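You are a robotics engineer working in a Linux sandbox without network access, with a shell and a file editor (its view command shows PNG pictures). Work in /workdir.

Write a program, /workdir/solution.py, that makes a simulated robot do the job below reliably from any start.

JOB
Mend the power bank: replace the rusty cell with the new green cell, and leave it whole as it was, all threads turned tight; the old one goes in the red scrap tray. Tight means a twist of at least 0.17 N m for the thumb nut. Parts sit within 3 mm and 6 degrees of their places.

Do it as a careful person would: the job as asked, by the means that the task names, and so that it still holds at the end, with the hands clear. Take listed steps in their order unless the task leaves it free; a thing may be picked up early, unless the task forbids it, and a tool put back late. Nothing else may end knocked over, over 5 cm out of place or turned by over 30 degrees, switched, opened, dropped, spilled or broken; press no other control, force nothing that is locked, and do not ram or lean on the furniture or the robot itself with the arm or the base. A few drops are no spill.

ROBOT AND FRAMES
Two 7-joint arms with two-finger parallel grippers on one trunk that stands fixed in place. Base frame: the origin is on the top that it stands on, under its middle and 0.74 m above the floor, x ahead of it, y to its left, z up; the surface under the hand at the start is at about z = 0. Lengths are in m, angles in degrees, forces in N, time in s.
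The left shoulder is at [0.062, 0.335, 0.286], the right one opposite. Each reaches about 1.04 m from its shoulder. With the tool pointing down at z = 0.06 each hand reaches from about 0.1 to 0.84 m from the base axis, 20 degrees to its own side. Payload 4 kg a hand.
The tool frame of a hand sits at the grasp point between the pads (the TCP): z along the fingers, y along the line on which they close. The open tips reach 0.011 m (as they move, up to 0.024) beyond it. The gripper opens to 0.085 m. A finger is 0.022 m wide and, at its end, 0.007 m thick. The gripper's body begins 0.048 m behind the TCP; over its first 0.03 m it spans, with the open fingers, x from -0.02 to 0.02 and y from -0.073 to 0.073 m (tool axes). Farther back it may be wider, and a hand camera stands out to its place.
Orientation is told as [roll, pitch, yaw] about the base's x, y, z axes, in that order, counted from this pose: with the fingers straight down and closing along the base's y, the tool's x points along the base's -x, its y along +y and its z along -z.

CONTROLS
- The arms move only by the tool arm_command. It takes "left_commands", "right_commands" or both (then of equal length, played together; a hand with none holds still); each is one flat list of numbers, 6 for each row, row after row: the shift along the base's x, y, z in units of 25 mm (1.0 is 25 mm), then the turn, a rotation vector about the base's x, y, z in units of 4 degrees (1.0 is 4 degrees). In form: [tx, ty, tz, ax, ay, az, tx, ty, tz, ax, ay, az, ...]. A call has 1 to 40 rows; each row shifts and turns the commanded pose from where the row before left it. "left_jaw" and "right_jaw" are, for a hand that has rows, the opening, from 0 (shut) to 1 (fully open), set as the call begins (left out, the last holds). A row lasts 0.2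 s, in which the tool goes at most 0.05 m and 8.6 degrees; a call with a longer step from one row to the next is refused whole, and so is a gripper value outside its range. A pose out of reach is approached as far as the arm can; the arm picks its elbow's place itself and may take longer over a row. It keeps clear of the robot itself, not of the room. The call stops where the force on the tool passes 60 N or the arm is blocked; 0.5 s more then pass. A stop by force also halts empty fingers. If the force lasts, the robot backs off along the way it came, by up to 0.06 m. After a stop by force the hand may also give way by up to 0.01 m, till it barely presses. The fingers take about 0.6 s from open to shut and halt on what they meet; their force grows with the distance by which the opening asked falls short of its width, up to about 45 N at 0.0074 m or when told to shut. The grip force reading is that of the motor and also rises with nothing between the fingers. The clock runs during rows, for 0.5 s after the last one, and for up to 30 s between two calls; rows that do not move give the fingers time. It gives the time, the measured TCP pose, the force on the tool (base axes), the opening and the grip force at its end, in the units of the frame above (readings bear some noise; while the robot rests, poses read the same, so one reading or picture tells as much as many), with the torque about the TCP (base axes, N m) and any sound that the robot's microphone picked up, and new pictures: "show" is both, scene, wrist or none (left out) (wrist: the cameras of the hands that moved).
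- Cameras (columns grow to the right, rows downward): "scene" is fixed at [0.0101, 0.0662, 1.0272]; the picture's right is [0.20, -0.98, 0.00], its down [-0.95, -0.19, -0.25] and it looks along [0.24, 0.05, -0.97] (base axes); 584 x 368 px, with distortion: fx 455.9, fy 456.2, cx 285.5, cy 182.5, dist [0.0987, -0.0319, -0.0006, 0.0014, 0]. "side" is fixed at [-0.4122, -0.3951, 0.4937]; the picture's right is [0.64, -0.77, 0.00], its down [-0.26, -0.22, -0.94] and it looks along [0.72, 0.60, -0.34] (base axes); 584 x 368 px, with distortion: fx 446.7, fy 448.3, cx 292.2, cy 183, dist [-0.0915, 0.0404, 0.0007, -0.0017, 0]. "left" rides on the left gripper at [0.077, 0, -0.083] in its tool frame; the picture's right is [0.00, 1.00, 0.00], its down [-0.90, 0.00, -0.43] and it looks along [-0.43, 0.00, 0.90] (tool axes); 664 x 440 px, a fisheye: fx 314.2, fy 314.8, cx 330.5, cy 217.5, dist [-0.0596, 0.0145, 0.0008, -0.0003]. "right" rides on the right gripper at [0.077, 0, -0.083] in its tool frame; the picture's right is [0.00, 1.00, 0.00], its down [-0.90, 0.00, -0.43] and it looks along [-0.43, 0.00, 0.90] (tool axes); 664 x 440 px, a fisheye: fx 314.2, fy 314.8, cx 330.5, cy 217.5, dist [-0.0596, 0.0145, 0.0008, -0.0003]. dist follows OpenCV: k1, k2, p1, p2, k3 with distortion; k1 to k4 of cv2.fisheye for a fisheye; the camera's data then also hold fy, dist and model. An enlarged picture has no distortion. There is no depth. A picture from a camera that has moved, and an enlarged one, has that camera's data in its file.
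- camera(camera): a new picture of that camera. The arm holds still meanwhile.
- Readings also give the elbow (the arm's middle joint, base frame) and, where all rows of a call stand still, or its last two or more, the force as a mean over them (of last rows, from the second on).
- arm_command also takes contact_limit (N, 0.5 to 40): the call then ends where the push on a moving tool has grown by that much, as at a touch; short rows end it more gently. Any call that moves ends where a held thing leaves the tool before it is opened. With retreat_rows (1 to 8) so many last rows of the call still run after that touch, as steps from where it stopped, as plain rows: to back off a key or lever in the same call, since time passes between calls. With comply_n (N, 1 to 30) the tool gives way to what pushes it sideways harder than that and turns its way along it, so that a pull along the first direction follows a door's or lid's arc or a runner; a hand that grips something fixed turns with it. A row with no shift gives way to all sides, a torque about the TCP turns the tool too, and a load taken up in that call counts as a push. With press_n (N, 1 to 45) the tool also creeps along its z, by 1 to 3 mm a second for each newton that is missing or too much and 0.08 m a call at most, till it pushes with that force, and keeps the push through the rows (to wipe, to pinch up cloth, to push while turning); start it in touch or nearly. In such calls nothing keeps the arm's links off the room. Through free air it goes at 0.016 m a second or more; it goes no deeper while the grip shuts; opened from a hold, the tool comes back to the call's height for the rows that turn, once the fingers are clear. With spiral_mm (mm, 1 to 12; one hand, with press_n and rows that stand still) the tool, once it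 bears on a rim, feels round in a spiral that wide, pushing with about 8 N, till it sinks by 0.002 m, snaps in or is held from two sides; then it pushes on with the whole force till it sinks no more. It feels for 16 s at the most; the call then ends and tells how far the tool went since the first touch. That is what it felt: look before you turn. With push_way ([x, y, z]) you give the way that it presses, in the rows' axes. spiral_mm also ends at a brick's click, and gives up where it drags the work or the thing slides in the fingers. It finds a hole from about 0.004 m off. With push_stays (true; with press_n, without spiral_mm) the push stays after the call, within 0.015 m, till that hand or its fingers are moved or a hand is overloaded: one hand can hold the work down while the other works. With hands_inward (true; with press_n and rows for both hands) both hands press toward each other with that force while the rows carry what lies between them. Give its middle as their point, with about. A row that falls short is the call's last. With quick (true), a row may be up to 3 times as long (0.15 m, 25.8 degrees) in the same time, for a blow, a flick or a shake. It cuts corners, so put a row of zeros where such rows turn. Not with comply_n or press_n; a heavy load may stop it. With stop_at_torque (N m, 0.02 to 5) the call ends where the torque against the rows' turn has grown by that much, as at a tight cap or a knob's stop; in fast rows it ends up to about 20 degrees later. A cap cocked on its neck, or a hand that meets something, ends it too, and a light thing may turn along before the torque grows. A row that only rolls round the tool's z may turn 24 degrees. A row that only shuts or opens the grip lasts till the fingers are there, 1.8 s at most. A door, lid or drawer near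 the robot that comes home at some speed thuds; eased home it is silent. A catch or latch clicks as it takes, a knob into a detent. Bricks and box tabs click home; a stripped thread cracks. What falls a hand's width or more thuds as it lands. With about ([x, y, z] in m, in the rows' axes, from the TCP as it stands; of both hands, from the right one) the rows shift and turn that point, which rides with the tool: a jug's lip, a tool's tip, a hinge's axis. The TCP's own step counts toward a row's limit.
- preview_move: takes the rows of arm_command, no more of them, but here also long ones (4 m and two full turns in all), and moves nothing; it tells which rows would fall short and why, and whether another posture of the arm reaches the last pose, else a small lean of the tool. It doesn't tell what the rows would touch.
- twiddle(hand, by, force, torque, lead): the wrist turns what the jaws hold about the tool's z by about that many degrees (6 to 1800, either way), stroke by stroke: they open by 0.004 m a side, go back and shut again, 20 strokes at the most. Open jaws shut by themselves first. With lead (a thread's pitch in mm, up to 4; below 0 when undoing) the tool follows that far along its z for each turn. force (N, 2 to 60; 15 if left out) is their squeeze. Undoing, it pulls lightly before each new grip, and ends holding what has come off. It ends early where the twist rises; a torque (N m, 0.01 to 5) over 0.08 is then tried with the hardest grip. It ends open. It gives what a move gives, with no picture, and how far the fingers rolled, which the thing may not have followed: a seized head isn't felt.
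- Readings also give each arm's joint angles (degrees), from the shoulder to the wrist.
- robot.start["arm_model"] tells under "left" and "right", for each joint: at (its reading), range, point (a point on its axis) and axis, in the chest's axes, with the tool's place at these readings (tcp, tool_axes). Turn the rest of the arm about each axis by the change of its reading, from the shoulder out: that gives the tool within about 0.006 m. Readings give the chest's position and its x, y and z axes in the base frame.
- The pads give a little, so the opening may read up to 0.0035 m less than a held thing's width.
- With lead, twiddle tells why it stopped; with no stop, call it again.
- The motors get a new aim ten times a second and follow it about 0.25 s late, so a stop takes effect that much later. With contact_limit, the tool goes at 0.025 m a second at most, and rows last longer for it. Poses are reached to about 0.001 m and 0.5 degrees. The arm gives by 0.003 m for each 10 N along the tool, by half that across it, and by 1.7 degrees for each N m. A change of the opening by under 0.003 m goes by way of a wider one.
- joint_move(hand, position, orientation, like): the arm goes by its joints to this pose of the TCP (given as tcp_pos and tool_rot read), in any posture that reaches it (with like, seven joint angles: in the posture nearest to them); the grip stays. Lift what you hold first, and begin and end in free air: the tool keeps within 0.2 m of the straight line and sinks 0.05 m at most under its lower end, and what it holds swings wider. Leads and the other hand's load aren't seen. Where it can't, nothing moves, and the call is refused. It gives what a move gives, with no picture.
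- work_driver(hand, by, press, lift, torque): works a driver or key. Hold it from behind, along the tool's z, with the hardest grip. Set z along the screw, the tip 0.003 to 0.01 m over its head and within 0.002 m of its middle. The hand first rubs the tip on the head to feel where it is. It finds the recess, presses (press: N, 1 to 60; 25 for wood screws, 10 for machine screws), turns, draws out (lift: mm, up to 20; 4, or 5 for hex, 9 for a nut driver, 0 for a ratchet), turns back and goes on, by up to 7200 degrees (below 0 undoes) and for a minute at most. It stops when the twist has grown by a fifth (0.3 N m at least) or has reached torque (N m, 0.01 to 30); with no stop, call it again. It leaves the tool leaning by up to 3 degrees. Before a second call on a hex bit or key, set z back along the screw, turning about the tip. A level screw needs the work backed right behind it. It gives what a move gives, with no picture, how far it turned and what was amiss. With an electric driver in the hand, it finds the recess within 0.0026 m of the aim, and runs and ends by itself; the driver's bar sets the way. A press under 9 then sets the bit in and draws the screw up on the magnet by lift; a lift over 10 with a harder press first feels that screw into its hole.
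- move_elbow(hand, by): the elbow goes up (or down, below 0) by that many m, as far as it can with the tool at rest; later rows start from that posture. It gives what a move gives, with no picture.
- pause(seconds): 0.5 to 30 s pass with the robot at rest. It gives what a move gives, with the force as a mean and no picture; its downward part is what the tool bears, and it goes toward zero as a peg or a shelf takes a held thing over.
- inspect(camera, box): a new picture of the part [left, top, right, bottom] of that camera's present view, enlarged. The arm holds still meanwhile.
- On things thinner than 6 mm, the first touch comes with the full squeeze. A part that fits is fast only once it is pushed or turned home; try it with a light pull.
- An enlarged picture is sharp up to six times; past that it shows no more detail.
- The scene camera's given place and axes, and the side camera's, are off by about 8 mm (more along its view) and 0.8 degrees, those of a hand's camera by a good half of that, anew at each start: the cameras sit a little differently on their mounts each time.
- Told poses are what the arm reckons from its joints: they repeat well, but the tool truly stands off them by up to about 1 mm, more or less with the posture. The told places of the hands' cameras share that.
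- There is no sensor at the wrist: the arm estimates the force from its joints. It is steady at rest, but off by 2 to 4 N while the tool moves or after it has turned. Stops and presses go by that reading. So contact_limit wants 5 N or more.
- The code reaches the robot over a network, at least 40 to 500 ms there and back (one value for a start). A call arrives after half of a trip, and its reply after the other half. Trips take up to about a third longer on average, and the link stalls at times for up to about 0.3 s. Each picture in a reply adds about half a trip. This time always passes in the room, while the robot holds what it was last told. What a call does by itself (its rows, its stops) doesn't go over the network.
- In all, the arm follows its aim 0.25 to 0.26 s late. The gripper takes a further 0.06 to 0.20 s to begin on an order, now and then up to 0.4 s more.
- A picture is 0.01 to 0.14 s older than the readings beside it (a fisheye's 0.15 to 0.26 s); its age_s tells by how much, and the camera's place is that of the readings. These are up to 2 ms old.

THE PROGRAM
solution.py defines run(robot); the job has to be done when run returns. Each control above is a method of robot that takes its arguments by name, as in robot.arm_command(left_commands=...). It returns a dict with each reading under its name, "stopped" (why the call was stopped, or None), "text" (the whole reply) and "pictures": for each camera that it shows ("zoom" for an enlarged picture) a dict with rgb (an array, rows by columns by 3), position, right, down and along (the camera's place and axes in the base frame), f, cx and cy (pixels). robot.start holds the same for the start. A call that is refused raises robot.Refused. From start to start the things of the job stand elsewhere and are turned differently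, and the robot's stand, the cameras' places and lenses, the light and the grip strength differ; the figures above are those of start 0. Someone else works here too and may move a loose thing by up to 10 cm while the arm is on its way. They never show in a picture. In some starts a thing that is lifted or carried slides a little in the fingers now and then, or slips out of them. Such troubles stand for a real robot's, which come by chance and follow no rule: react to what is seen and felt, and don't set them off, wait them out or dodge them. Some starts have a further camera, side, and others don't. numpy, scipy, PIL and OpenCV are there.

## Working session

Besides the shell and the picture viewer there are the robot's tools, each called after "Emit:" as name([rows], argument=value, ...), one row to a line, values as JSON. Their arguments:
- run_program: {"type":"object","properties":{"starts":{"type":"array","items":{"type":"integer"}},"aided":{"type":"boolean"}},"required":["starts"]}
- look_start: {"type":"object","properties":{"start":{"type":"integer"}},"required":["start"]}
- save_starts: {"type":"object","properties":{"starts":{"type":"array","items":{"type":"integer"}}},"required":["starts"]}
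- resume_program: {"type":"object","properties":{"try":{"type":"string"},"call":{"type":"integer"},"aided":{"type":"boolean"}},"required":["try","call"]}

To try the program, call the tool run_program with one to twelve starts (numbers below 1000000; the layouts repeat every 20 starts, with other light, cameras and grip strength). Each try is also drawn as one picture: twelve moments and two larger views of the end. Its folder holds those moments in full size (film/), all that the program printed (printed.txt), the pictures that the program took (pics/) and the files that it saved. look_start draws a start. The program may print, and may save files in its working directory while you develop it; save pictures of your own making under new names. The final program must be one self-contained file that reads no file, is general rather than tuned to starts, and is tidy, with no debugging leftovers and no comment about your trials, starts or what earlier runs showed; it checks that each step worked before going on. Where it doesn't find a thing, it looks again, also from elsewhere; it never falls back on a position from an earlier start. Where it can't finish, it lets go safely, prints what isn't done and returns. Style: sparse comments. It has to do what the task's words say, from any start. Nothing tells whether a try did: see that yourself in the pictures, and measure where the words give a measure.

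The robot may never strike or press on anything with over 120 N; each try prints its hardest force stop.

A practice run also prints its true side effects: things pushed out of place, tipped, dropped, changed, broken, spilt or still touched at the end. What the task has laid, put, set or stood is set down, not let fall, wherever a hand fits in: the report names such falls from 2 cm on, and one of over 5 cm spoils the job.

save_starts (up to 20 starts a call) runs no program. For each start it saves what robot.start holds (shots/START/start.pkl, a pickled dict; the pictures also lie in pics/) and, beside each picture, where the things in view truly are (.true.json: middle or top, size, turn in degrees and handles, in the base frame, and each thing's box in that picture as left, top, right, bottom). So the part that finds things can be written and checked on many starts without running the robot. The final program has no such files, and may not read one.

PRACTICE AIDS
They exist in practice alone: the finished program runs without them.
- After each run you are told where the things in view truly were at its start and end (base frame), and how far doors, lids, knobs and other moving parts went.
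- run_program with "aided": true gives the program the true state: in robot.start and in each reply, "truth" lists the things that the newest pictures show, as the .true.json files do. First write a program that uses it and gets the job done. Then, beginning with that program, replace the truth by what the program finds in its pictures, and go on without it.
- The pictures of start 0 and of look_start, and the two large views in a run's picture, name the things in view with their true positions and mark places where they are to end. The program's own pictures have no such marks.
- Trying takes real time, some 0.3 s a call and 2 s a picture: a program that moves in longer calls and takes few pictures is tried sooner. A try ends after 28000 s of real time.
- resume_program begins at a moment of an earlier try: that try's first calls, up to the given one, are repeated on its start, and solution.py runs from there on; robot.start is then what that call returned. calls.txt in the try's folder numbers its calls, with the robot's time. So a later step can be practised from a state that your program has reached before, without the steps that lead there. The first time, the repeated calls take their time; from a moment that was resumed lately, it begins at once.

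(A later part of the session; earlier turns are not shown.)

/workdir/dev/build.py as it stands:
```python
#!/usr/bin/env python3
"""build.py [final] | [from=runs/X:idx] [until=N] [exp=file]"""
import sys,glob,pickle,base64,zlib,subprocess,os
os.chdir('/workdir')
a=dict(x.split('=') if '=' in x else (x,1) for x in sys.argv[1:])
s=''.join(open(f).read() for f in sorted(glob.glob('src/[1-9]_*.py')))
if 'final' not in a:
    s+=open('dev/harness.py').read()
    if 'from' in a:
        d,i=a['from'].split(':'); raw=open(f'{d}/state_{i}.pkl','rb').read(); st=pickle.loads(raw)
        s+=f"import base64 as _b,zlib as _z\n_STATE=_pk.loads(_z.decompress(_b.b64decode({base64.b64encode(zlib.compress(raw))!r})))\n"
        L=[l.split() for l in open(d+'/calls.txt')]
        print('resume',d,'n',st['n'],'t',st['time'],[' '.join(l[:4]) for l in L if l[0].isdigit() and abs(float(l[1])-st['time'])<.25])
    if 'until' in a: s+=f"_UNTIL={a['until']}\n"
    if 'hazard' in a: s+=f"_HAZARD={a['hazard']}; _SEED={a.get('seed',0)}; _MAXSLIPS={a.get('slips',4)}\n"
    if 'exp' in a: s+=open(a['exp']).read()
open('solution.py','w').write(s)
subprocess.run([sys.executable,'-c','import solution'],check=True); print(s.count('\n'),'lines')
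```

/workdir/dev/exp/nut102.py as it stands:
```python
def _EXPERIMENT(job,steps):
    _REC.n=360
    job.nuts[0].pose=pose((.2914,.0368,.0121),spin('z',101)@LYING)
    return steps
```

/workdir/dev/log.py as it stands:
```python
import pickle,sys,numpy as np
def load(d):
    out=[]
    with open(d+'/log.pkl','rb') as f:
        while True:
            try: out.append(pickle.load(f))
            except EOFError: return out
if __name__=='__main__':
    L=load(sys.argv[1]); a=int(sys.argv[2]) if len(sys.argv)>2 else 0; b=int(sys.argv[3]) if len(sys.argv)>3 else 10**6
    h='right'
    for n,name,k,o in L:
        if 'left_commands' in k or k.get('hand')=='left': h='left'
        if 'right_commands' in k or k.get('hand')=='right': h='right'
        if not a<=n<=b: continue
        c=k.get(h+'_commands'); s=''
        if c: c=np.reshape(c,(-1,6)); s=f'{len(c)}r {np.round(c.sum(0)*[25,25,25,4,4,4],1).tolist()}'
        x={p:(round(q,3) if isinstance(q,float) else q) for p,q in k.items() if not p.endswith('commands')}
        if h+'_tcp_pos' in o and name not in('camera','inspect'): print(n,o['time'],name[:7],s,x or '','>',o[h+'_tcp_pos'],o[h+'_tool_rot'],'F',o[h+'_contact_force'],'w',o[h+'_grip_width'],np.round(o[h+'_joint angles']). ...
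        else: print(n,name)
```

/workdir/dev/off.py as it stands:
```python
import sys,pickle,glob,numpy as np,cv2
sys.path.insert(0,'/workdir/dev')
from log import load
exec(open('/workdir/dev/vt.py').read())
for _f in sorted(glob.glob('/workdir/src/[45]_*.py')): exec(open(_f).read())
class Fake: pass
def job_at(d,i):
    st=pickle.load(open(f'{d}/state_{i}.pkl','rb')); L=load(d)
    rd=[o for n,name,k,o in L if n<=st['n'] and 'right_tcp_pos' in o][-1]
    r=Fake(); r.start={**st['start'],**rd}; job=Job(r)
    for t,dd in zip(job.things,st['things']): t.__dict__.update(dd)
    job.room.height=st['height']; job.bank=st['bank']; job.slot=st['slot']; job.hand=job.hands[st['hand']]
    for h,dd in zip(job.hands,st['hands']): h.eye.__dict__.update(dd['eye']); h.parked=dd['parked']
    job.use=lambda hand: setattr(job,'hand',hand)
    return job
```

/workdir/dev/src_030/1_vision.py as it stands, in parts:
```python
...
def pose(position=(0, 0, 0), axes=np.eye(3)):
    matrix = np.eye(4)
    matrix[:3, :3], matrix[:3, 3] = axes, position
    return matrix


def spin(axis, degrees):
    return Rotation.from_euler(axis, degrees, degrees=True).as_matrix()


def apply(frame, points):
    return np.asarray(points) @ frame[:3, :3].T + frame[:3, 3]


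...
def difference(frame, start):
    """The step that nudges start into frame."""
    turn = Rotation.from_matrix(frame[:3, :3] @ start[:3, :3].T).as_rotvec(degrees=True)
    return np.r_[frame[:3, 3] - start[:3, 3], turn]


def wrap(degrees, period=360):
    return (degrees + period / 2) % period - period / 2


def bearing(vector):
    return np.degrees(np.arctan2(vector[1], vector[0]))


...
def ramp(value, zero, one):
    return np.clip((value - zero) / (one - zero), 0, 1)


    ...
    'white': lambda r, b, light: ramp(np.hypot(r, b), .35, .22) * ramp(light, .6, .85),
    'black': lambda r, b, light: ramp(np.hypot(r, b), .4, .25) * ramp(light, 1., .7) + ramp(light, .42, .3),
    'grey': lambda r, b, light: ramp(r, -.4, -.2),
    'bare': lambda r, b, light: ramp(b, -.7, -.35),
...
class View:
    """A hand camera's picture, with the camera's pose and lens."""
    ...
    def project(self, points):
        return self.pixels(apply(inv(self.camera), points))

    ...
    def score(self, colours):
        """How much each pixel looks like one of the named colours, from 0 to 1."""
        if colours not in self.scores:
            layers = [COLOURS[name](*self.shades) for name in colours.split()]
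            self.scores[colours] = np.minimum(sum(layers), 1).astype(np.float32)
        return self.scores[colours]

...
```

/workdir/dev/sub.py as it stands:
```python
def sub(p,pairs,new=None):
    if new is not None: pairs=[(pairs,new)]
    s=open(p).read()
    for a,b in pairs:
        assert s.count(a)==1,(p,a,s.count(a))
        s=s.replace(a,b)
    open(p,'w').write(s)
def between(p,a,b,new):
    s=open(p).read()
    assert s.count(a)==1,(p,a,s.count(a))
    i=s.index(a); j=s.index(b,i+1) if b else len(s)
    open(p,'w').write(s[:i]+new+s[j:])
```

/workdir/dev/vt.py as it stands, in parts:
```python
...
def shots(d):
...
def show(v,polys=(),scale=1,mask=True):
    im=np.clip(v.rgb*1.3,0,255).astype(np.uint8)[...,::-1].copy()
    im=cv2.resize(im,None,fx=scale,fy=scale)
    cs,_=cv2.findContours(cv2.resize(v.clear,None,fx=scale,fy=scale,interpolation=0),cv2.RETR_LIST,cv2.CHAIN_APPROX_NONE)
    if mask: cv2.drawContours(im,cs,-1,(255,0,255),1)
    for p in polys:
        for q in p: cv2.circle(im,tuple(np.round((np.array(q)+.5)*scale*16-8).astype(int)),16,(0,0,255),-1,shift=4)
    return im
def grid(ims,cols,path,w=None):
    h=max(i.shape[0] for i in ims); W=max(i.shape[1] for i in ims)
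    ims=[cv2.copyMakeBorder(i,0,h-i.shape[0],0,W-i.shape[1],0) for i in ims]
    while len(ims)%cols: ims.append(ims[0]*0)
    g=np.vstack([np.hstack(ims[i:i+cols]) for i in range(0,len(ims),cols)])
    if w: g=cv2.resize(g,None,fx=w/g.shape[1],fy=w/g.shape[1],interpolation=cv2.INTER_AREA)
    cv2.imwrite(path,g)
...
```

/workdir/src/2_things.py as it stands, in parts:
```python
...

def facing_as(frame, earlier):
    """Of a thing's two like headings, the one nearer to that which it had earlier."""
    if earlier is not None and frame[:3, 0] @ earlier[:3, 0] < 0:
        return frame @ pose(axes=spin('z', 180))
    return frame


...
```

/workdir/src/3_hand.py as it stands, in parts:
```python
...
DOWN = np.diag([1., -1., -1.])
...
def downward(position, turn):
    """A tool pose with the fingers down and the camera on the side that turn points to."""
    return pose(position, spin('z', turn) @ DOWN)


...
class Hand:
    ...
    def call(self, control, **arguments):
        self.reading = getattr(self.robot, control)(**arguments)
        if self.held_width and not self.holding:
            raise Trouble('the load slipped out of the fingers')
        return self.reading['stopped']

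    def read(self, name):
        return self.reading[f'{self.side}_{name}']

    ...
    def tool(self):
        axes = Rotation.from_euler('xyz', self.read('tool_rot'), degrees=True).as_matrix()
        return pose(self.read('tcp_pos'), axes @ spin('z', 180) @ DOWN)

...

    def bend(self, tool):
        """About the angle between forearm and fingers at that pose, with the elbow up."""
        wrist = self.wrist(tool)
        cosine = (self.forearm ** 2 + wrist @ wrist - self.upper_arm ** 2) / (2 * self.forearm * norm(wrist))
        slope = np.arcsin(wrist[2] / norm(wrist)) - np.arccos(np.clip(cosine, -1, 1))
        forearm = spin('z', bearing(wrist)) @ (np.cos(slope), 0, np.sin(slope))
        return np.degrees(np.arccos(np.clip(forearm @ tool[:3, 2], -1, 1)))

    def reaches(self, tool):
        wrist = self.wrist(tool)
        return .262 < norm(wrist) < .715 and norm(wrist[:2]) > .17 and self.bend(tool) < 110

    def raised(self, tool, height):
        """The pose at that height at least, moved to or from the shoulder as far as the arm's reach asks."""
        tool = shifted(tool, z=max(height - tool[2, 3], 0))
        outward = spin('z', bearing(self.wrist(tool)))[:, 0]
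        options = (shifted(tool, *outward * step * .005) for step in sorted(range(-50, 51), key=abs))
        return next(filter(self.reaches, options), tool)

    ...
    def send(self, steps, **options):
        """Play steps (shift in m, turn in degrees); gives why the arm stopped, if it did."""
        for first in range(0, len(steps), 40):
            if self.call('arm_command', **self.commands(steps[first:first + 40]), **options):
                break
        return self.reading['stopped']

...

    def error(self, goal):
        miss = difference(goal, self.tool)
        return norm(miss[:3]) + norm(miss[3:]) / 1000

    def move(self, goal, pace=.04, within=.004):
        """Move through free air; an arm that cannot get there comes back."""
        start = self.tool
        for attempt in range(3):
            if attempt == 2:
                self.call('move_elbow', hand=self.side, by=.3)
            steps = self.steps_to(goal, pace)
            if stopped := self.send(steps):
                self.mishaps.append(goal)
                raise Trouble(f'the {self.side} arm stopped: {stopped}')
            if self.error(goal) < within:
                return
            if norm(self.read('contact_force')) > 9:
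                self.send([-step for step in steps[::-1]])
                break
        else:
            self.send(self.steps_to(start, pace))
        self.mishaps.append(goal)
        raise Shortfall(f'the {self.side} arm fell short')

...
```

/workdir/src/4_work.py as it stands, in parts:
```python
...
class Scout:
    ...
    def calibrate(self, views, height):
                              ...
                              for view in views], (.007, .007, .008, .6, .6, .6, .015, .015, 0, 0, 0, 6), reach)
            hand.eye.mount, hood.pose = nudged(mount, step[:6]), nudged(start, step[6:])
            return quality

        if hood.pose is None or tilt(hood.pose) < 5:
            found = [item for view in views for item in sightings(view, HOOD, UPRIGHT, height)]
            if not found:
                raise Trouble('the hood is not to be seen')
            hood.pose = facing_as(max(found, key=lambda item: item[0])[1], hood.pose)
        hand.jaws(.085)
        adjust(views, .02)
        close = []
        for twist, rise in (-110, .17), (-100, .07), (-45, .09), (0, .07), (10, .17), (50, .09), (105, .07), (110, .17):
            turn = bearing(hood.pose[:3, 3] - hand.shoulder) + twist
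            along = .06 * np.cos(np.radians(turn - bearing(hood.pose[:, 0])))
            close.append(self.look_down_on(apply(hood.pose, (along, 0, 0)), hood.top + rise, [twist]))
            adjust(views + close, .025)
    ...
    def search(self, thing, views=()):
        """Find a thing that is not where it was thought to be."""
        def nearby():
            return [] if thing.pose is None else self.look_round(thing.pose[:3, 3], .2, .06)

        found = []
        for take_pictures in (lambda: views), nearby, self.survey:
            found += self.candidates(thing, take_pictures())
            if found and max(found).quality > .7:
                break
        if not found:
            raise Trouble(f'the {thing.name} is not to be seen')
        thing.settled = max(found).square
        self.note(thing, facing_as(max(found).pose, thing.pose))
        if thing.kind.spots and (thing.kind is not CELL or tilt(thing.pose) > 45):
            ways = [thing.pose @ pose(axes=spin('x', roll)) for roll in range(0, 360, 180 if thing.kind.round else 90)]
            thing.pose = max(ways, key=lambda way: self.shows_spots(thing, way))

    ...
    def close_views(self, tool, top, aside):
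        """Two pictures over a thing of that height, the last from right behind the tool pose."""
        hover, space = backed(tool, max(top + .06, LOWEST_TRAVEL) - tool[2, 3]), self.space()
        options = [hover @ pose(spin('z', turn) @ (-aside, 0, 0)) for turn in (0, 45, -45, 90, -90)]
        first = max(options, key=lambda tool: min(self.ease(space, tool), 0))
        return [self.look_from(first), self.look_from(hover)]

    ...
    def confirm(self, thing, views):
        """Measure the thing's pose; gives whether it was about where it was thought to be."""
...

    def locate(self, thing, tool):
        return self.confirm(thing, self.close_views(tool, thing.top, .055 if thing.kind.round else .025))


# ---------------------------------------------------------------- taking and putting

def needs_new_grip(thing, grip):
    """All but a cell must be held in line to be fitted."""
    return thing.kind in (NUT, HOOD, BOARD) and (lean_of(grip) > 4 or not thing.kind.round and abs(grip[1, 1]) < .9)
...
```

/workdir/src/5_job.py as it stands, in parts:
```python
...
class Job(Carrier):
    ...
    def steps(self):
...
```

```bash
cd /workdir && python3 - <<'E'
import sys,glob,numpy as np; sys.path.insert(0,'dev')
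from log import load
for d in sorted(glob.glob('runs/02[24-9]_*')+glob.glob('runs/03*')):
    try: L=load(d)
    except Exception: continue
    best=(9,)
    for n,name,k,o in L:
        for h in('left','right'):
            if h+'_elbow' in o and o[h+'_elbow'][2]<best[0]: best=(o[h+'_elbow'][2],n,h,o[h+'_elbow'],o[h+'_tcp_pos'],o[h+'_tool_rot'],np.round(o[h+'_joint angles']).astype(int).tolist())
    if best[0]<.5: print(d[5:],best[1:])
E
```

```text
022_start0 (58, 'right', [0.397, -0.134, 0.446], [0.2295, 0.1294, 0.127], [-0.7, 0.4, 0.7], [32, 68, -87, 90, 68, 88, 60])
022_start11 (44, 'right', [0.435, -0.212, 0.4359], [0.229, 0.028, 0.1256], [0.1, 0.5, -5.9], [19, 70, -96, 110, 69, 88, 44])
022_start13 (280, 'right', [0.1951, 0.0381, 0.44], [0.401, 0.25, 0.0274], [-0.1, -0.2, -120.1], [71, 68, 34, 48, -34, 72, 15])
022_start14 (316, 'right', [0.1981, 0.0259, 0.4642], [0.4241, 0.2048, 0.0274], [0.3, -0.4, -60.5], [70, 64, 35, 58, -34, 67, 82])
022_start16 (150, 'right', [0.0339, 0.0601, 0.4409], [0.3208, -0.0101, 0.0243], [0.3, 0.0, 149.9], [95, 68, 79, 114, -73, 71, -16])
022_start19 (74, 'right', [0.3989, -0.1401, 0.449], [0.2292, 0.1278, 0.1288], [0.1, 0.7, 0.7], [31, 68, -87, 91, 68, 86, 60])
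022_start4 (137, 'right', [0.451, -0.3831, 0.4339], [0.2297, -0.1592, 0.1343], [0.0, 0.0, 126.5], [-6, 70, -113, 135, 60, 91, 172])
022_start5 (376, 'right', [0.04, 0.0671, 0.4231], [0.3413, 0.2453, 0.0304], [2.4, 19.7, 165.3], [94, 70, 55, 60, -34, 66, -68])
022_start6 (193, 'right', [0.194, 0.0381, 0.4411], [0.4007, 0.25, 0.0281], [0.1, -0.1, -119.7], [71, 68, 34, 48, -33, 72, 16])
022_start7 (268, 'right', [0.1923, 0.0159, 0.4861], [0.4208, 0.1703, 0.0279], [0.0, -0.1, -119.5], [70, 61, 36, 67, -35, 62, 28])
022_start8 (276, 'right', [0.2179, 0.035, 0.423], [0.4323, 0.2477, 0.0257], [0.0, 0.0, -131.0], [68, 70, 36, 42, -35, 74, 5])
022_start9 (144, 'right', [0.451, -0.383, 0.4339], [0.229, -0.1588, 0.1346], [0.3, -0.1, 125.9], [-6, 70, -113, 135, 60, 91, 172])
024_start40 (74, 'right', [0.3979, -0.1401, 0.4489], [0.229, 0.1274, 0.1293], [0.4, 0.1, 0.8], [31, 68, -88, 92, 68, 87, 59])
024_start41 (149, 'right', [0.4509, -0.3799, 0.4329], [0.2284, -0.159, 0.1502], [0.2, -0.1, 125.0], [-5, 70, -116, 134, 58, 94, 171])
024_start42 (52, 'right', [0.411, -0.1771, 0.4598], [0.2279, 0.0778, 0.1269], [0.1, 0.0, -2.5], [25, 66, -89, 101, 67, 84, 52])
024_start43 (45, 'right', [0.3959, -0.137, 0.4501], [0.2287, 0.1282, 0.1258], [0.1, -0.2, 0.3], [32, 68, -87, 92, 68, 86, 58])
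024_start47 (494, 'right', [0.3899, -0.5921, 0.2788], [0.3404, -0.0303, 0.0209], [0.3, 60.5, -89.7], [-37, 92, -59, 133, -22, -13, 131])
024_start50 (52, 'right', [0.3979, -0.1401, 0.4499], [0.2278, 0.1272, 0.1286], [0.6, 0.1, 0.5], [31, 68, -87, 92, 68, 86, 58])
024_start52 (87, 'right', [0.0831, 0.063, 0.4339], [0.339, 0.2309, 0.0258], [0.0, 1.6, -120.0], [88, 69, 59, 67, -58, 71, 29])
024_start54 (275, 'left', [0.2092, -0.0142, 0.476], [0.2526, -0.3142, 0.0693], [-0.5, 0.7, 89.6], [68, 63, -18, 47, 17, 71, 9])
024_start55 (172, 'right', [0.426, -0.3539, 0.4919], [0.2277, -0.11, 0.1502], [0.2, -0.4, 123.5], [-2, 62, -105, 128, 59, 83, 175])
024_start57 (219, 'right', [0.2462, -0.0051, 0.4791], [0.4205, 0.2112, 0.0277], [-0.3, -0.4, -90.0], [61, 62, 12, 55, -12, 64, 40])
024_start58 (444, 'right', [0.441, -0.4979, 0.349], [0.3389, 0.014, 0.0238], [-0.1, 60.7, -90.0], [-23, 82, -50, 132, 32, -20, 69])
024_start59 (454, 'right', [0.3968, -0.1359, 0.4469], [0.2282, 0.1287, 0.1266], [-0.2, 0.2, -0.1], [32, 68, -87, 91, 68, 87, 58])
025_start57 (254, 'right', [0.143, 0.0729, 0.374], [0.4009, -0.0159, 0.0388], [0.0, -45.6, -90.1], [80, 77, 57, 62, 158, -93, -124])
027_start55 (490, 'right', [0.4209, -0.157, 0.1552], [0.2237, 0.086, 0.2258], [-0.1, 43.1, -55.1], [28, 108, -159, 114, -92, -117, 175])
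028_start47 (524, 'right', [0.4281, -0.4289, 0.4649], [0.3395, -0.0021, 0.0271], [0.0, 43.8, -89.9], [-14, 66, -52, 133, -9, -16, 89])
030_start100 (370, 'right', [0.395, -0.1361, 0.4499], [0.2264, 0.1282, 0.1279], [-0.2, 0.0, 0.3], [32, 68, -87, 92, 68, 87, 58])
030_start101 (143, 'right', [0.45, -0.382, 0.436], [0.2287, -0.1596, 0.1495], [-0.1, -0.1, 126.2], [-6, 70, -116, 134, 58, 93, 172])
030_start102 (472, 'right', [0.4521, -0.195, 0.358], [0.2952, 0.0328, 0.1994], [0.3, 0.1, -60.4], [21, 81, -120, 98, -104, -117, 175])
030_start103 (379, 'right', [0.401, -0.142, 0.4461], [0.2276, 0.1282, 0.1264], [0.8, 1.0, 0.2], [31, 68, -88, 92, 68, 86, 58])
030_start104 (142, 'right', [0.4499, -0.3821, 0.4337], [0.2295, -0.158, 0.1349], [-0.2, -0.1, 126.6], [-6, 70, -113, 135, 60, 91, 172])
030_start105 (388, 'right', [0.397, -0.14, 0.452], [0.2283, 0.128, 0.1262], [0.5, 0.2, 0.3], [31, 68, -87, 92, 68, 85, 58])
030_start106 (170, 'right', [0.0369, 0.0652, 0.4291], [0.22, 0.3111, 0.046], [-0.2, 0.3, -90.2], [94, 69, 55, 53, -52, 77, 38])
030_start107 (304, 'right', [0.1922, 0.0159, 0.4851], [0.4194, 0.1906, 0.046], [0.0, 0.0, -120.2], [70, 61, 35, 62, -34, 66, 24])
030_start108 (41, 'right', [0.4331, -0.2091, 0.4379], [0.2282, 0.0284, 0.1262], [0.4, -0.6, -5.2], [20, 70, -96, 110, 70, 89, 44])
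030_start109 (139, 'right', [0.4531, -0.382, 0.4262], [0.229, -0.1583, 0.1352], [0.2, -0.5, 126.4], [-5, 71, -114, 135, 60, 92, 172])
030_start110 (61, 'right', [0.3981, -0.1379, 0.447], [0.2287, 0.128, 0.1275], [0.1, 0.2, 0.0], [31, 68, -88, 92, 68, 87, 58])
030_start111 (140, 'right', [0.445, -0.34, 0.455], [0.2292, -0.1084, 0.1505], [0.4, -0.4, 123.0], [0, 67, -109, 128, 60, 89, 171])
031_start102 (1211, 'right', [0.4578, -0.2138, 0.3569], [0.3208, 0.0263, 0.199], [0.1, 0.2, -65.0], [18, 81, -119, 96, -103, -117, 175])
```

```bash
cd /workdir && python3 - <<'E'
import sys; sys.path.insert(0,'dev')
from sub import sub
sub('src/1_vision.py',"""    'black': lambda r, b, light: ramp(np.hypot(r, b), .4, .25) * ramp(light, 1., .7) + ramp(light, .42, .3),
""","""    'black': lambda r, b, light: (ramp(np.hypot(r, b), .4, .25) * ramp(light, 1., .7)
                                  + ramp(light - .15 * ramp(r, -.33, -.22), .26, .18)),
""")
sub('src/2_things.py','''def facing_as(frame, earlier):
    """Of a thing's two like headings, the one nearer to that which it had earlier."""
    if earlier is not None and frame[:3, 0] @ earlier[:3, 0] < 0:
        return frame @ pose(axes=spin('z', 180))
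    return frame
''','''def facing_as(frame, thing):
    """Of the thing's like headings at that pose, the one nearest to that which it had."""
    turn = 0 if thing.pose is None else bearing(thing.pose[:3, 0] @ frame[:3, :3])
    return frame @ pose(axes=spin('z', turn if thing.kind.round else turn - wrap(turn, 180)))
''')
sub('src/4_work.py',"key=lambda item: item[0])[1], hood.pose)","key=lambda item: item[0])[1], hood)")
sub('src/4_work.py',"facing_as(max(found).pose, thing.pose)","facing_as(max(found).pose, thing)")
sub('src/4_work.py','''    def locate(self, thing, tool):
        return self.confirm(thing, self.close_views(tool, thing.top, .055 if thing.kind.round else .025))
''','''    def locate(self, thing, tool):
        """Measure the thing from over the tool's pose on it; gives whether that grip still suits."""
        expected = thing.pose
        if self.confirm(thing, self.close_views(tool, thing.top, .055 if thing.kind.round else .025)):
            return True
        change = difference(thing.pose, expected)
        return norm(change[:3]) < .003 and norm(change[3:]) < 6
''')
sub('src/3_hand.py','''    def bend(self, tool):
        """About the angle between forearm and fingers at that pose, with the elbow up."""
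        wrist = self.wrist(tool)
        cosine = (self.forearm ** 2 + wrist @ wrist - self.upper_arm ** 2) / (2 * self.forearm * norm(wrist))
        slope = np.arcsin(wrist[2] / norm(wrist)) - np.arccos(np.clip(cosine, -1, 1))
        forearm = spin('z', bearing(wrist)) @ (np.cos(slope), 0, np.sin(slope))
        return np.degrees(np.arccos(np.clip(forearm @ tool[:3, 2], -1, 1)))

    def reaches(self, tool):
        wrist = self.wrist(tool)
        return .262 < norm(wrist) < .715 and norm(wrist[:2]) > .17 and self.bend(tool) < 110
''','''    def reaches(self, tool):
        """Whether the arm gets to that pose with its elbow up, and its wrist neither flipped nor bent too far."""
        wrist = self.wrist(tool)
        if not .262 < norm(wrist) < .715 or norm(wrist[:2]) < .17:
            return False
        cosine = (self.forearm ** 2 + wrist @ wrist - self.upper_arm ** 2) / (2 * self.forearm * norm(wrist))
        dip = np.degrees(np.arccos(cosine) - np.arcsin(wrist[2] / norm(wrist)))
        ahead, aside, above = tool[:3, 2] @ spin('z', bearing(wrist)) @ spin('y', dip)
        return ahead > -.34 and above < abs(aside) / 2 - .2
''')
sub('src/3_hand.py','''    def error(self, goal):''','''    def swing(self, steps):
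        """Play steps that change the tool's lean a few at a time, so that the elbow does not sink with it."""
        for first in range(0, len(steps), 3):
            if stopped := self.send(steps[first:first + 3]):
                return stopped
            self.call('move_elbow', hand=self.side, by=.3)

    def error(self, goal):''')
sub('src/3_hand.py','''            if stopped := self.send(steps):
                self.mishaps.append(goal)''','''            play = self.swing if self.tool[:3, 2] @ goal[:3, 2] < .95 else self.send
            if stopped := play(steps):
                self.mishaps.append(goal)''')
E
python3 dev/build.py from=runs/030_start102:10 exp=dev/exp/nut102.py
cat > /tmp/t5.py <<'E'
exec(open('/workdir/dev/off.py').read())
job=job_at('/workdir/runs/030_start102',10)
h=job.hands[0]
print(h.upper_arm,h.forearm,h.length)
for z in .025,.06,.125,.25,.39:
    print(z,[round(r,2) for r in np.arange(.1,.8,.01) if h.reaches(downward(h.shoulder*(1,1,0)+(r,0,z),0))][::1][0:1],[round(r,2) for r in np.arange(.1,.8,.01) if h.reaches(downward(h.shoulder*(1,1,0)+(r,0,z),0))][-1:])
for r in .3,.4,.5,.6:
  for lean in 30,45,60:
    print(r,lean,''.join('#' if h.reaches(pose(h.shoulder*(1,1,0)+(r,0,.03),spin('z',a)@spin('y',-lean)@DOWN)) else '.' for a in range(0,181,15)))
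E
python3 /tmp/t5.py
```

```text
resume runs/030_start102 n 330 t 596.3 ['329 596.3 s arm_command', '330 596.4 s camera']
1692 lines
0.42077589046902386 0.31443748186245224 0.30950016155084636
0.025 [np.float64(0.29)] [np.float64(0.71)]
0.06 [np.float64(0.25)] [np.float64(0.71)]
0.125 [np.float64(0.22)] [np.float64(0.69)]
0.25 [np.float64(0.18)] [np.float64(0.66)]
0.39 [np.float64(0.18)] [np.float64(0.58)]
0.3 30 .....########
0.3 45 ....#########
0.3 60 ....#########
0.4 30 ....#########
0.4 45 ....#########
0.4 60 ...########..
0.5 30 ...##########
0.5 45 ...########..
0.5 60 ...######....
0.6 30 ..#######....
0.6 45 ...#####.....
0.6 60 ...####......
```

```bash
cd /workdir && sed -i 's|above < abs(aside) / 2 - .2|above < abs(aside) / 2|' src/3_hand.py && python3 dev/build.py from=runs/030_start102:10 exp=dev/exp/nut102.py && python3 /tmp/t5.py | tail -17
```

```text
resume runs/030_start102 n 330 t 596.3 ['329 596.3 s arm_command', '330 596.4 s camera']
1692 lines
0.025 [np.float64(0.26)] [np.float64(0.71)]
0.06 [np.float64(0.25)] [np.float64(0.71)]
0.125 [np.float64(0.22)] [np.float64(0.69)]
0.25 [np.float64(0.18)] [np.float64(0.66)]
0.39 [np.float64(0.18)] [np.float64(0.58)]
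0.3 30 .....########
0.3 45 ....#########
0.3 60 ....#########
0.4 30 ...##########
0.4 45 ...##########
0.4 60 ...########..
0.5 30 ..###########
0.5 45 ...########..
0.5 60 ...######....
0.6 30 .########....
0.6 45 ...#####.....
0.6 60 ...####......
```

Emit:
resume_program(try="030_start102", call=360, aided=true)

```text
start 102: the program ran to its end; ended at 1242 s after 372 calls; force stops 0; side effects: none; picture: runs/032_start102/film.png
truly, at the start (base frame, m): green cell middle [0.337, 0.097, 0.033], turned 116.0 degrees; yellow hood middle [0.228, 0.01, 0.075], turned -90.0 degrees; thumb nut middle [0.228, 0.078, 0.105], turned -90.0 degrees; thumb nut middle [0.228, -0.058, 0.105], turned -90.0 degrees; scrap top [0.318, -0.24, 0.004], turned -90.0 degrees; leaflet middle [0.566, -0.098, 0.133], turned -102.0 degrees; red scrap tray middle [0.318, -0.24, 0.012], turned -90.0 degrees; ring binder middle [0.588, -0.54, 0.159], turned -90.0 degrees; power bank middle [0.212, 0.01, 0.056], turned -90.0 degrees; magnifying glass middle [0.618, 0.43, 0.009], turned -65.0 degrees
truly, at the end (base frame, m): blue contact board middle [0.228, 0.009, 0.087], turned -90.0 degrees; yellow hood middle [0.228, 0.01, 0.075], turned -90.0 degrees; thumb nut middle [0.227, 0.078, 0.105], turned -13.0 degrees; thumb nut middle [0.228, -0.058, 0.105], turned 119.0 degrees; rusty cell middle [0.334, -0.239, 0.037], turned -111.0 degrees; scrap top [0.318, -0.24, 0.004], turned -90.0 degrees; power bank middle [0.212, 0.01, 0.056], turned -90.0 degrees; red scrap tray middle [0.318, -0.24, 0.012], turned -90.0 degrees; leaflet middle [0.566, -0.098, 0.133], turned -102.0 degrees
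Trying to tighten the first nut: the first thumb nut did not come to rest
Trying to tighten the first nut: the right arm fell short
Trying to tighten the first nut: the right arm fell short
```

```bash
cd /workdir && grep -v "otherwise\|align\|contrast" runs/032_start102/out.txt | head -60 | cut -c1-170; python3 - <<'E'
import sys,numpy as np; sys.path.insert(0,'dev')
from log import load
for n,name,k,o in load('runs/032_start102'):
    if 392<=n<=500 and name in('arm_command','move_elbow') and (name=='move_elbow' or abs(o['right_tool_rot'][1])>20): print(n,name[:4],np.round(np.array(o['right_tcp_pos'])*1e3).astype(int),np.round(o['right_tool_rot']).astype(int),round(o['right_elbow'][2],2),np.round(o['right_joint angles']).astype(int).tolist())
E
```

```text
[360 653s] == 10 tighten the first nut
[361 653s]    grip first thumb nut right turn 11 lean 15
[369 664s]    locate first thumb nut True [291.6  36.8  12.3] -168.3 tilt 90.0 [0.7  0.88] err [ 0.6 -0.2  0.3] yaw 0.0 Ttilt 85
[374 673s]      touch False [-0.5 -0.1 -0.1] z 27.5 F [-0.4, -1.7, -1.8]
[376 677s]      touch False [-0.3  0.   0.3] z 57.9 F [-1.5, 1.0, 0.6]
[381 681s]    hold first thumb nut [ 3.4  1.  11.8] d [ 2.4  1.  -3.7 -0.  -1.   0. ] [0.93] w 0.0127 err [ 2.3 -1.1  3.1] yaw 0.0 Ttilt 90
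[383 686s]      touch True [ 0.9 -0.1 11.9] z 28.0 F [-0.7, -0.3, 1.8]
[383 686s]    let go first thumb nut [360.   10.   12.4] 90 gap 3.9
[386 689s]    grip first thumb nut right turn 90 lean 30
[404 708s]    locate first thumb nut True [361.7   9.9  12. ] 89.8 tilt 90.0 [1. 1.] err [ 0.7 -0.1  0. ] yaw 0.0 Ttilt 85
[407 713s]      touch False [-0.7 -0.3 -0.6] z 28.3 F [-1.7, -0.4, -0.3]
[409 718s]      touch False [ 0.4 -0.1  0. ] z 58.7 F [0.6, -0.9, 1.7]
[423 733s]    hold first thumb nut [-10.7   0.7  28.5] d [ -4.5   0.7   6.1   0.  -12.9   0. ] [0.62] w 0.0247 err [ 1.1  3.3 -7.1] yaw 0.0 Ttilt 4
[425 737s]      touch False [ 1.   1.8 34.2] z 51.4 F [2.2, 1.1, -1.5]
Trying to tighten the first nut: the first thumb nut did not come to rest
[425 737s] !! TROUBLE; recover
[426 738s]      touch False [ 0.2 -0.1 -0.2] z 55.1 F [-0.9, 1.6, 1.6]
Trying to tighten the first nut: the right arm fell short
[455 764s] !! TROUBLE; recover
Trying to tighten the first nut: the right arm fell short
[489 794s] !! TROUBLE; recover
[504 810s]    hold first thumb nut [-7.7  0.3 23.3] d [ 3.  -0.4 -5.3 -0.   5.4 -0. ] [0.81] w 0.0247 err [ 1.1 -1.7 -0.8] yaw 0.0 Ttilt 72
[506 815s]      touch True [-0.4 -0.3  8.1] z 31.0 F [-0.5, 0.8, 1.4]
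[506 815s]    let go first thumb nut [300.  130.   12.4] 120 gap 0.1
[537 858s]    spots [-0.53  0.85  0.  ] 1.27 [0.91]
[541 866s]    spots [ 0.53 -0.85 -0.  ] -0.32 [0.76]
[541 866s]    search first thumb nut [297.6 131.5  12.4] 120 tilt 90 err [ 0.6 -0.5  0.4] yaw 0.0 Ttilt 85
[541 866s] == 10 tighten the first nut
[542 866s]    grip first thumb nut right turn 122 lean 30
[553 877s]    locate first thumb nut True [297.2 132.3  12.6] 120.9 tilt 90.0 [1. 1.] err [0.2 0.3 0.6] yaw 0.0 Ttilt 85
[555 882s]      touch False [ 0.5 -0.4 -0.4] z 29.0 F [1.6, -1.1, -0.8]
[557 886s]      touch False [-0.1  0.9  0.6] z 59.4 F [-1.7, -0.5, 1.4]
[573 904s]    hold first thumb nut [-6.9  0.  21.6] d [-0.8  0.  -0.8  0.   0.1 -0. ] [0.65] w 0.0247 err [ 0.6 -1.   0.4] yaw 0.0 Ttilt 5
[575 909s]      touch True [-0.2  0.3  9. ] z 24.2 F [-1.6, 0.3, 0.8]
[575 909s]    let go first thumb nut [360.   70.    6.5] 90 gap 1.1
[578 912s]    grip first thumb nut right turn 60 lean 0
[593 930s]    locate first thumb nut True [360.2  70.6   6.6] 59.9 tilt 0.0 [0.87 0.91] err [ 0.2 -0.4 -0.4] yaw 0.0 Ttilt 0
[596 934s]      touch False [0.4 0.1 0.1] z 26.2 F [0.9, 0.7, -0.9]
[598 938s]      touch False [-0.5  0.2  0.3] z 56.3 F [0.7, 2.6, -1.8]
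[602 944s]    hold first thumb nut [-0.5 -0.1 18.9] d [-0.3 -0.1 -0.6 -0.  -0.1 -0. ] [0.94] w 0.0247 err [ 0.8 -0.1  0.6] yaw 0.0 Ttilt 0
[608 947s]    stud [227.9  77.5 108.4] moved [-0.   0.3  0.4] [0.73 0.64]
[610 947s]    hold first thumb nut [-0.6 -0.2 18.6] d [-0.2 -0.1 -0.3 -0.  -0.1 -0. ] [0.96] w 0.0247 err [0.3 0.3 1.1] yaw 0.0 Ttilt 0
[613 952s]      touch True [0.4 0.  5.3] z 129.4 F [0.7, 1.1, 0.6]
[652 1077s] twiddle: the twist at the wrist rose to the torque asked for 
[658 1085s]    nut sits [228.3  77.5 106.3] [1. 1.]
[658 1085s] == 11 tighten the second nut
[659 1085s]    grip second thumb nut right turn 15 lean 0
[667 1094s]    locate second thumb nut True [320.4 -70.1   6.9] 14.9 tilt 0.0 [0.82 0.98] err [ 0.4 -1.1 -0.1] yaw 0.0 Ttilt 0
[669 1098s]      touch False [0.5 0.1 0.4] z 26.8 F [-0.4, -2.3, -0.8]
[671 1101s]      touch False [-0.1  0.  -0.4] z 56.0 F [0.7, -0.3, -1.5]
[675 1108s]    hold second thumb nut [-1.1 -0.1 19. ] d [-0.5 -0.1 -0.9  0.  -0.1 -0. ] [0.92] w 0.0247 err [0.6 0.3 0.6] yaw 0.0 Ttilt 0
[681 1112s]    stud [228.8 -58.5 108.3] moved [1.1 0.2 0.3] [0.64 0.79]
[683 1112s]    hold second thumb nut [-0.9 -0.2 19.1] d [ 0.1 -0.   0.1  0.   0.  -0. ] [0.9] w 0.0247 err [-0.1 -0.2  0.8] yaw 0.0 Ttilt 1
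[686 1116s]      touch True [-0.6  0.2  6.1] z 129.7 F [0.5, -1.1, -0.7]
[725 1234s] twiddle: the twist at the wrist rose to the torque asked for 
[731 1241s]    nut sits [228.3 -58.6 106.2] [0.98 0.96]
[732 1242s] end; real 875
392 move [358  14 112] [   0  -10 -146] 0.61 [51, 39, 5, 90, -6, 62, -9]
394 move [359  15 115] [   0  -16 -129] 0.59 [50, 43, 2, 82, -1, 71, 2]
395 arm_ [359  17 119] [   0  -22 -112] 0.57 [52, 46, 0, 76, 6, 79, 12]
396 move [359  17 119] [   0  -22 -112] 0.57 [52, 46, 0, 76, 6, 79, 12]
397 arm_ [360  17 122] [  0 -28 -95] 0.56 [56, 49, -2, 73, 14, 84, 22]
398 move [360  18 121] [  0 -28 -96] 0.56 [56, 49, -2, 73, 14, 84, 22]
399 arm_ [360  18 123] [  0 -30 -90] 0.56 [58, 49, -3, 73, 16, 84, 25]
400 move [360  18 123] [  0 -30 -90] 0.56 [58, 49, -3, 73, 16, 84, 25]
402 arm_ [360  64 104] [  0 -30 -90] 0.52 [60, 56, -3, 62, 16, 89, 24]
403 arm_ [360  65  95] [  0 -30 -90] 0.52 [60, 57, -3, 62, 16, 88, 23]
405 arm_ [362  42  57] [  0 -30 -90] 0.51 [59, 57, -3, 69, 16, 80, 22]
406 arm_ [362  42  56] [  0 -30 -90] 0.51 [59, 58, -3, 69, 16, 80, 22]
407 arm_ [361  26  28] [  0 -30 -90] 0.5 [58, 59, -2, 73, 17, 76, 22]
408 arm_ [361  26  28] [  0 -30 -90] 0.5 [58, 59, -2, 73, 17, 76, 22]
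409 arm_ [362  26  59] [  0 -30 -90] 0.52 [58, 56, -3, 72, 17, 79, 22]
410 arm_ [362  26 105] [  0 -30 -90] 0.55 [58, 52, -3, 71, 17, 84, 24]
412 move [361  34 105] [  0  -8 -90] 0.61 [48, 39, -9, 91, 12, 57, 28]
414 move [361  40 105] [  0  15 -90] 0.65 [39, 32, -7, 109, -14, 30, 57]
415 arm_ [360  47 105] [  0  37 -90] 0.6 [0, 43, -46, 122, -27, 4, 85]
416 move [360  47 105] [  0  37 -90] 0.63 [19, 35, -18, 123, -83, 21, 137]
417 arm_ [360  54 105] [  0  60 -90] 0.57 [25, 47, 5, 131, -109, 62, 176]
418 move [360  54 105] [  0  60 -90] 0.57 [25, 47, 5, 131, -109, 62, 176]
419 arm_ [360  54 105] [  0  60 -90] 0.57 [25, 47, 5, 131, -109, 62, 176]
420 move [360  54 105] [  0  60 -90] 0.57 [25, 47, 5, 131, -109, 62, 176]
421 arm_ [360  54  64] [  0  60 -90] 0.52 [39, 57, 24, 130, -113, 80, 175]
424 arm_ [360  46  58] [  0  73 -90] 0.38 [48, 77, 42, 128, -118, 117, 176]
425 arm_ [360  48  51] [  0  73 -90] 0.37 [48, 78, 41, 128, -119, 117, 176]
426 arm_ [361  48  55] [  0  73 -90] 0.38 [48, 77, 42, 128, -118, 117, 176]
427 arm_ [360  48 125] [  0  73 -90] 0.48 [44, 62, 39, 132, -110, 106, 175]
428 arm_ [363  71 124] [  -2   72 -111] 0.49 [50, 61, 26, 145, -142, 104, 175]
429 move [363  71 124] [  -2   73 -111] 0.49 [50, 61, 26, 145, -142, 104, 175]
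430 arm_ [363  72 124] [  -2   72 -112] 0.49 [51, 61, 25, 145, -143, 104, 175]
431 move [363  72 124] [  -2   72 -112] 0.49 [51, 61, 25, 145, -143, 104, 175]
432 arm_ [364  73 124] [  -2   72 -112] 0.49 [51, 61, 25, 145, -143, 104, 175]
433 move [364  73 124] [  -2   72 -112] 0.49 [51, 61, 25, 145, -143, 104, 175]
434 arm_ [365  74 124] [  -2   73 -112] 0.49 [50, 61, 24, 145, -144, 103, 175]
435 move [365  74 124] [  -2   72 -112] 0.49 [50, 61, 24, 145, -144, 103, 175]
436 arm_ [365  74 124] [  -2   72 -112] 0.49 [50, 61, 24, 145, -144, 103, 175]
437 move [365  74 124] [  -2   72 -112] 0.49 [50, 61, 24, 145, -144, 103, 175]
438 arm_ [366  75 124] [  -2   72 -113] 0.49 [51, 61, 24, 145, -146, 103, 175]
439 move [366  75 124] [  -2   72 -113] 0.49 [51, 61, 24, 145, -146, 103, 175]
440 arm_ [365  76 124] [  -2   72 -113] 0.49 [51, 61, 23, 145, -147, 103, 175]
441 move [366  76 124] [  -2   72 -113] 0.49 [51, 61, 23, 145, -147, 103, 175]
442 arm_ [367  77 124] [  -2   73 -114] 0.49 [51, 61, 22, 145, -148, 102, 175]
443 move [366  77 123] [  -2   73 -114] 0.49 [51, 61, 22, 145, -148, 102, 175]
444 arm_ [366  77 123] [  -2   73 -114] 0.49 [51, 61, 22, 145, -148, 102, 175]
445 move [366  77 123] [  -2   73 -114] 0.49 [51, 61, 22, 145, -148, 102, 175]
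446 move [366  77 123] [  -2   73 -114] 0.49 [51, 61, 22, 145, -148, 102, 175]
447 arm_ [367  79 123] [  -2   73 -114] 0.49 [52, 61, 22, 145, -149, 102, 175]
448 move [367  78 123] [  -2   73 -114] 0.49 [52, 61, 22, 145, -149, 102, 175]
449 arm_ [368  81 123] [  -2   73 -115] 0.49 [51, 60, 19, 145, -151, 101, 176]
450 move [368  80 122] [  -2   73 -115] 0.49 [51, 60, 19, 145, -151, 101, 176]
451 arm_ [369  83 122] [  -2   73 -116] 0.49 [52, 60, 19, 145, -153, 101, 175]
452 move [369  83 122] [  -2   72 -116] 0.49 [52, 60, 19, 145, -153, 101, 175]
453 arm_ [369  83 122] [  -2   72 -116] 0.49 [52, 60, 19, 145, -153, 101, 175]
454 move [369  83 122] [  -2   72 -116] 0.49 [52, 60, 19, 145, -153, 101, 175]
455 arm_ [360  47 126] [ -1  73 -90] 0.49 [42, 61, 37, 132, -110, 105, 175]
456 arm_ [372  61 125] [   0   73 -111] 0.48 [49, 62, 27, 145, -141, 106, 176]
457 move [372  61 125] [   0   73 -111] 0.48 [49, 62, 27, 145, -141, 106, 176]
458 arm_ [373  61 125] [   0   73 -111] 0.48 [49, 62, 26, 145, -142, 106, 175]
459 move [373  61 125] [   0   73 -111] 0.48 [49, 62, 26, 145, -142, 106, 175]
460 arm_ [374  62 125] [   0   73 -112] 0.48 [49, 62, 26, 145, -143, 106, 175]
461 move [374  62 125] [   0   73 -112] 0.48 [49, 62, 26, 145, -143, 106, 175]
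462 arm_ [374  63 124] [  -2   73 -114] 0.48 [49, 62, 25, 145, -143, 105, 175]
463 move [374  63 124] [  -2   73 -113] 0.48 [49, 62, 25, 145, -143, 105, 175]
464 arm_ [376  64 124] [  -2   73 -114] 0.48 [49, 61, 25, 145, -145, 104, 175]
465 move [376  64 124] [  -2   73 -114] 0.48 [49, 61, 25, 145, -145, 104, 175]
466 arm_ [378  66 124] [  -2   73 -115] 0.49 [49, 61, 23, 145, -146, 104, 175]
467 move [378  66 123] [  -2   73 -115] 0.49 [49, 61, 23, 145, -146, 104, 175]
468 arm_ [380  67 123] [  -2   73 -116] 0.49 [50, 61, 22, 145, -148, 103, 175]
469 move [380  67 123] [  -2   73 -116] 0.49 [50, 61, 22, 145, -148, 103, 175]
470 arm_ [381  68 123] [  -2   73 -116] 0.49 [49, 61, 21, 145, -149, 103, 175]
471 move [381  68 123] [  -2   73 -116] 0.49 [49, 61, 21, 145, -149, 103, 175]
472 arm_ [382  70 122] [  -2   73 -117] 0.49 [49, 61, 20, 145, -151, 102, 175]
473 move [382  69 122] [  -2   73 -117] 0.49 [49, 61, 20, 145, -151, 102, 175]
474 arm_ [384  71 122] [  -2   73 -118] 0.49 [50, 61, 19, 145, -153, 102, 175]
475 move [384  70 122] [  -2   73 -118] 0.49 [50, 61, 19, 145, -153, 102, 175]
476 arm_ [385  72 122] [  -2   73 -119] 0.49 [50, 60, 18, 145, -154, 101, 176]
477 move [385  72 122] [  -2   73 -119] 0.49 [50, 60, 18, 145, -154, 101, 176]
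478 move [385  72 122] [  -2   73 -119] 0.49 [50, 60, 18, 145, -154, 101, 176]
479 arm_ [386  73 122] [  -2   73 -120] 0.49 [50, 60, 17, 145, -156, 101, 175]
480 move [386  73 121] [  -2   73 -120] 0.49 [50, 60, 17, 145, -157, 101, 175]
481 arm_ [388  75 121] [  -2   73 -121] 0.49 [50, 60, 15, 145, -159, 100, 175]
482 move [388  75 121] [  -2   73 -121] 0.49 [50, 60, 15, 145, -159, 100, 175]
483 arm_ [389  76 121] [  -2   73 -122] 0.49 [51, 60, 14, 145, -162, 100, 175]
484 move [389  76 121] [  -2   73 -122] 0.49 [51, 60, 14, 145, -162, 100, 175]
485 arm_ [394  80 122] [  -2   73 -129] 0.5 [53, 60, 6, 145, -175, 97, 176]
486 move [394  80 121] [  -2   73 -129] 0.5 [53, 60, 6, 145, -175, 98, 176]
487 arm_ [394  80 121] [  -2   73 -129] 0.5 [53, 60, 6, 145, -175, 98, 176]
488 move [394  80 121] [  -2   73 -129] 0.5 [53, 60, 6, 145, -175, 98, 176]
489 arm_ [360  47 126] [ -2  73 -92] 0.48 [43, 61, 38, 132, -110, 106, 175]
490 arm_ [350  66 122] [ -1  56 -85] 0.55 [56, 50, 46, 127, -103, 86, 157]
491 move [349  66 122] [ -1  56 -85] 0.6 [35, 42, 16, 127, -100, 63, 162]
492 arm_ [338  86 118] [ -1  39 -79] 0.63 [48, 35, 19, 117, -80, 47, 134]
493 move [337  85 118] [ -1  39 -79] 0.63 [48, 35, 18, 117, -80, 47, 135]
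494 arm_ [325 104 114] [  0  22 -73] 0.63 [65, 35, 27, 106, -54, 45, 103]
495 move [325 104 114] [  0  22 -73] 0.63 [59, 34, 17, 106, -48, 41, 99]
497 move [310 122 110] [ -1   5 -68] 0.61 [70, 39, 19, 92, -21, 51, 71]
499 move [296 140 106] [  0 -12 -62] 0.58 [76, 46, 14, 78, -1, 65, 53]
```

```bash
cd /workdir && cat > /tmp/t2.py <<'E'
exec(open('/workdir/dev/off.py').read())
job=job_at('/workdir/runs/030_start102',10)
eye=job.hand.eye
S=shots('/workdir/runs/032_start102')
ims=[]
for n in 381,423,504,573:
    p,t,w,tr=S[n]; v=View(p,eye,t,w)
    c=min((x for x in tr if 'nut' in x['name']),key=lambda x:norm(np.array(x['centre'])-t[:3,3]))
    print(n,np.round(apply(inv(t),c['centre'])*1e3,1),c['tilt'])
    a=show(v,[v.project(np.array([c['centre']]))]); b=cv2.cvtColor((v.score('black')*200).astype(np.uint8),cv2.COLOR_GRAY2BGR)
    ims.append(cv2.resize(np.vstack([a,b]),(400,800)))
grid(ims,4,'/tmp/a.png')
E
python3 /tmp/t2.py
```

```text
381 [ 1.1 -0.1 14.9] 90
423 [-6.2 -0.4 22.1] 4
504 [-6.   0.2 21.9] 72
573 [-6.8 -0.6 22.6] 5
```

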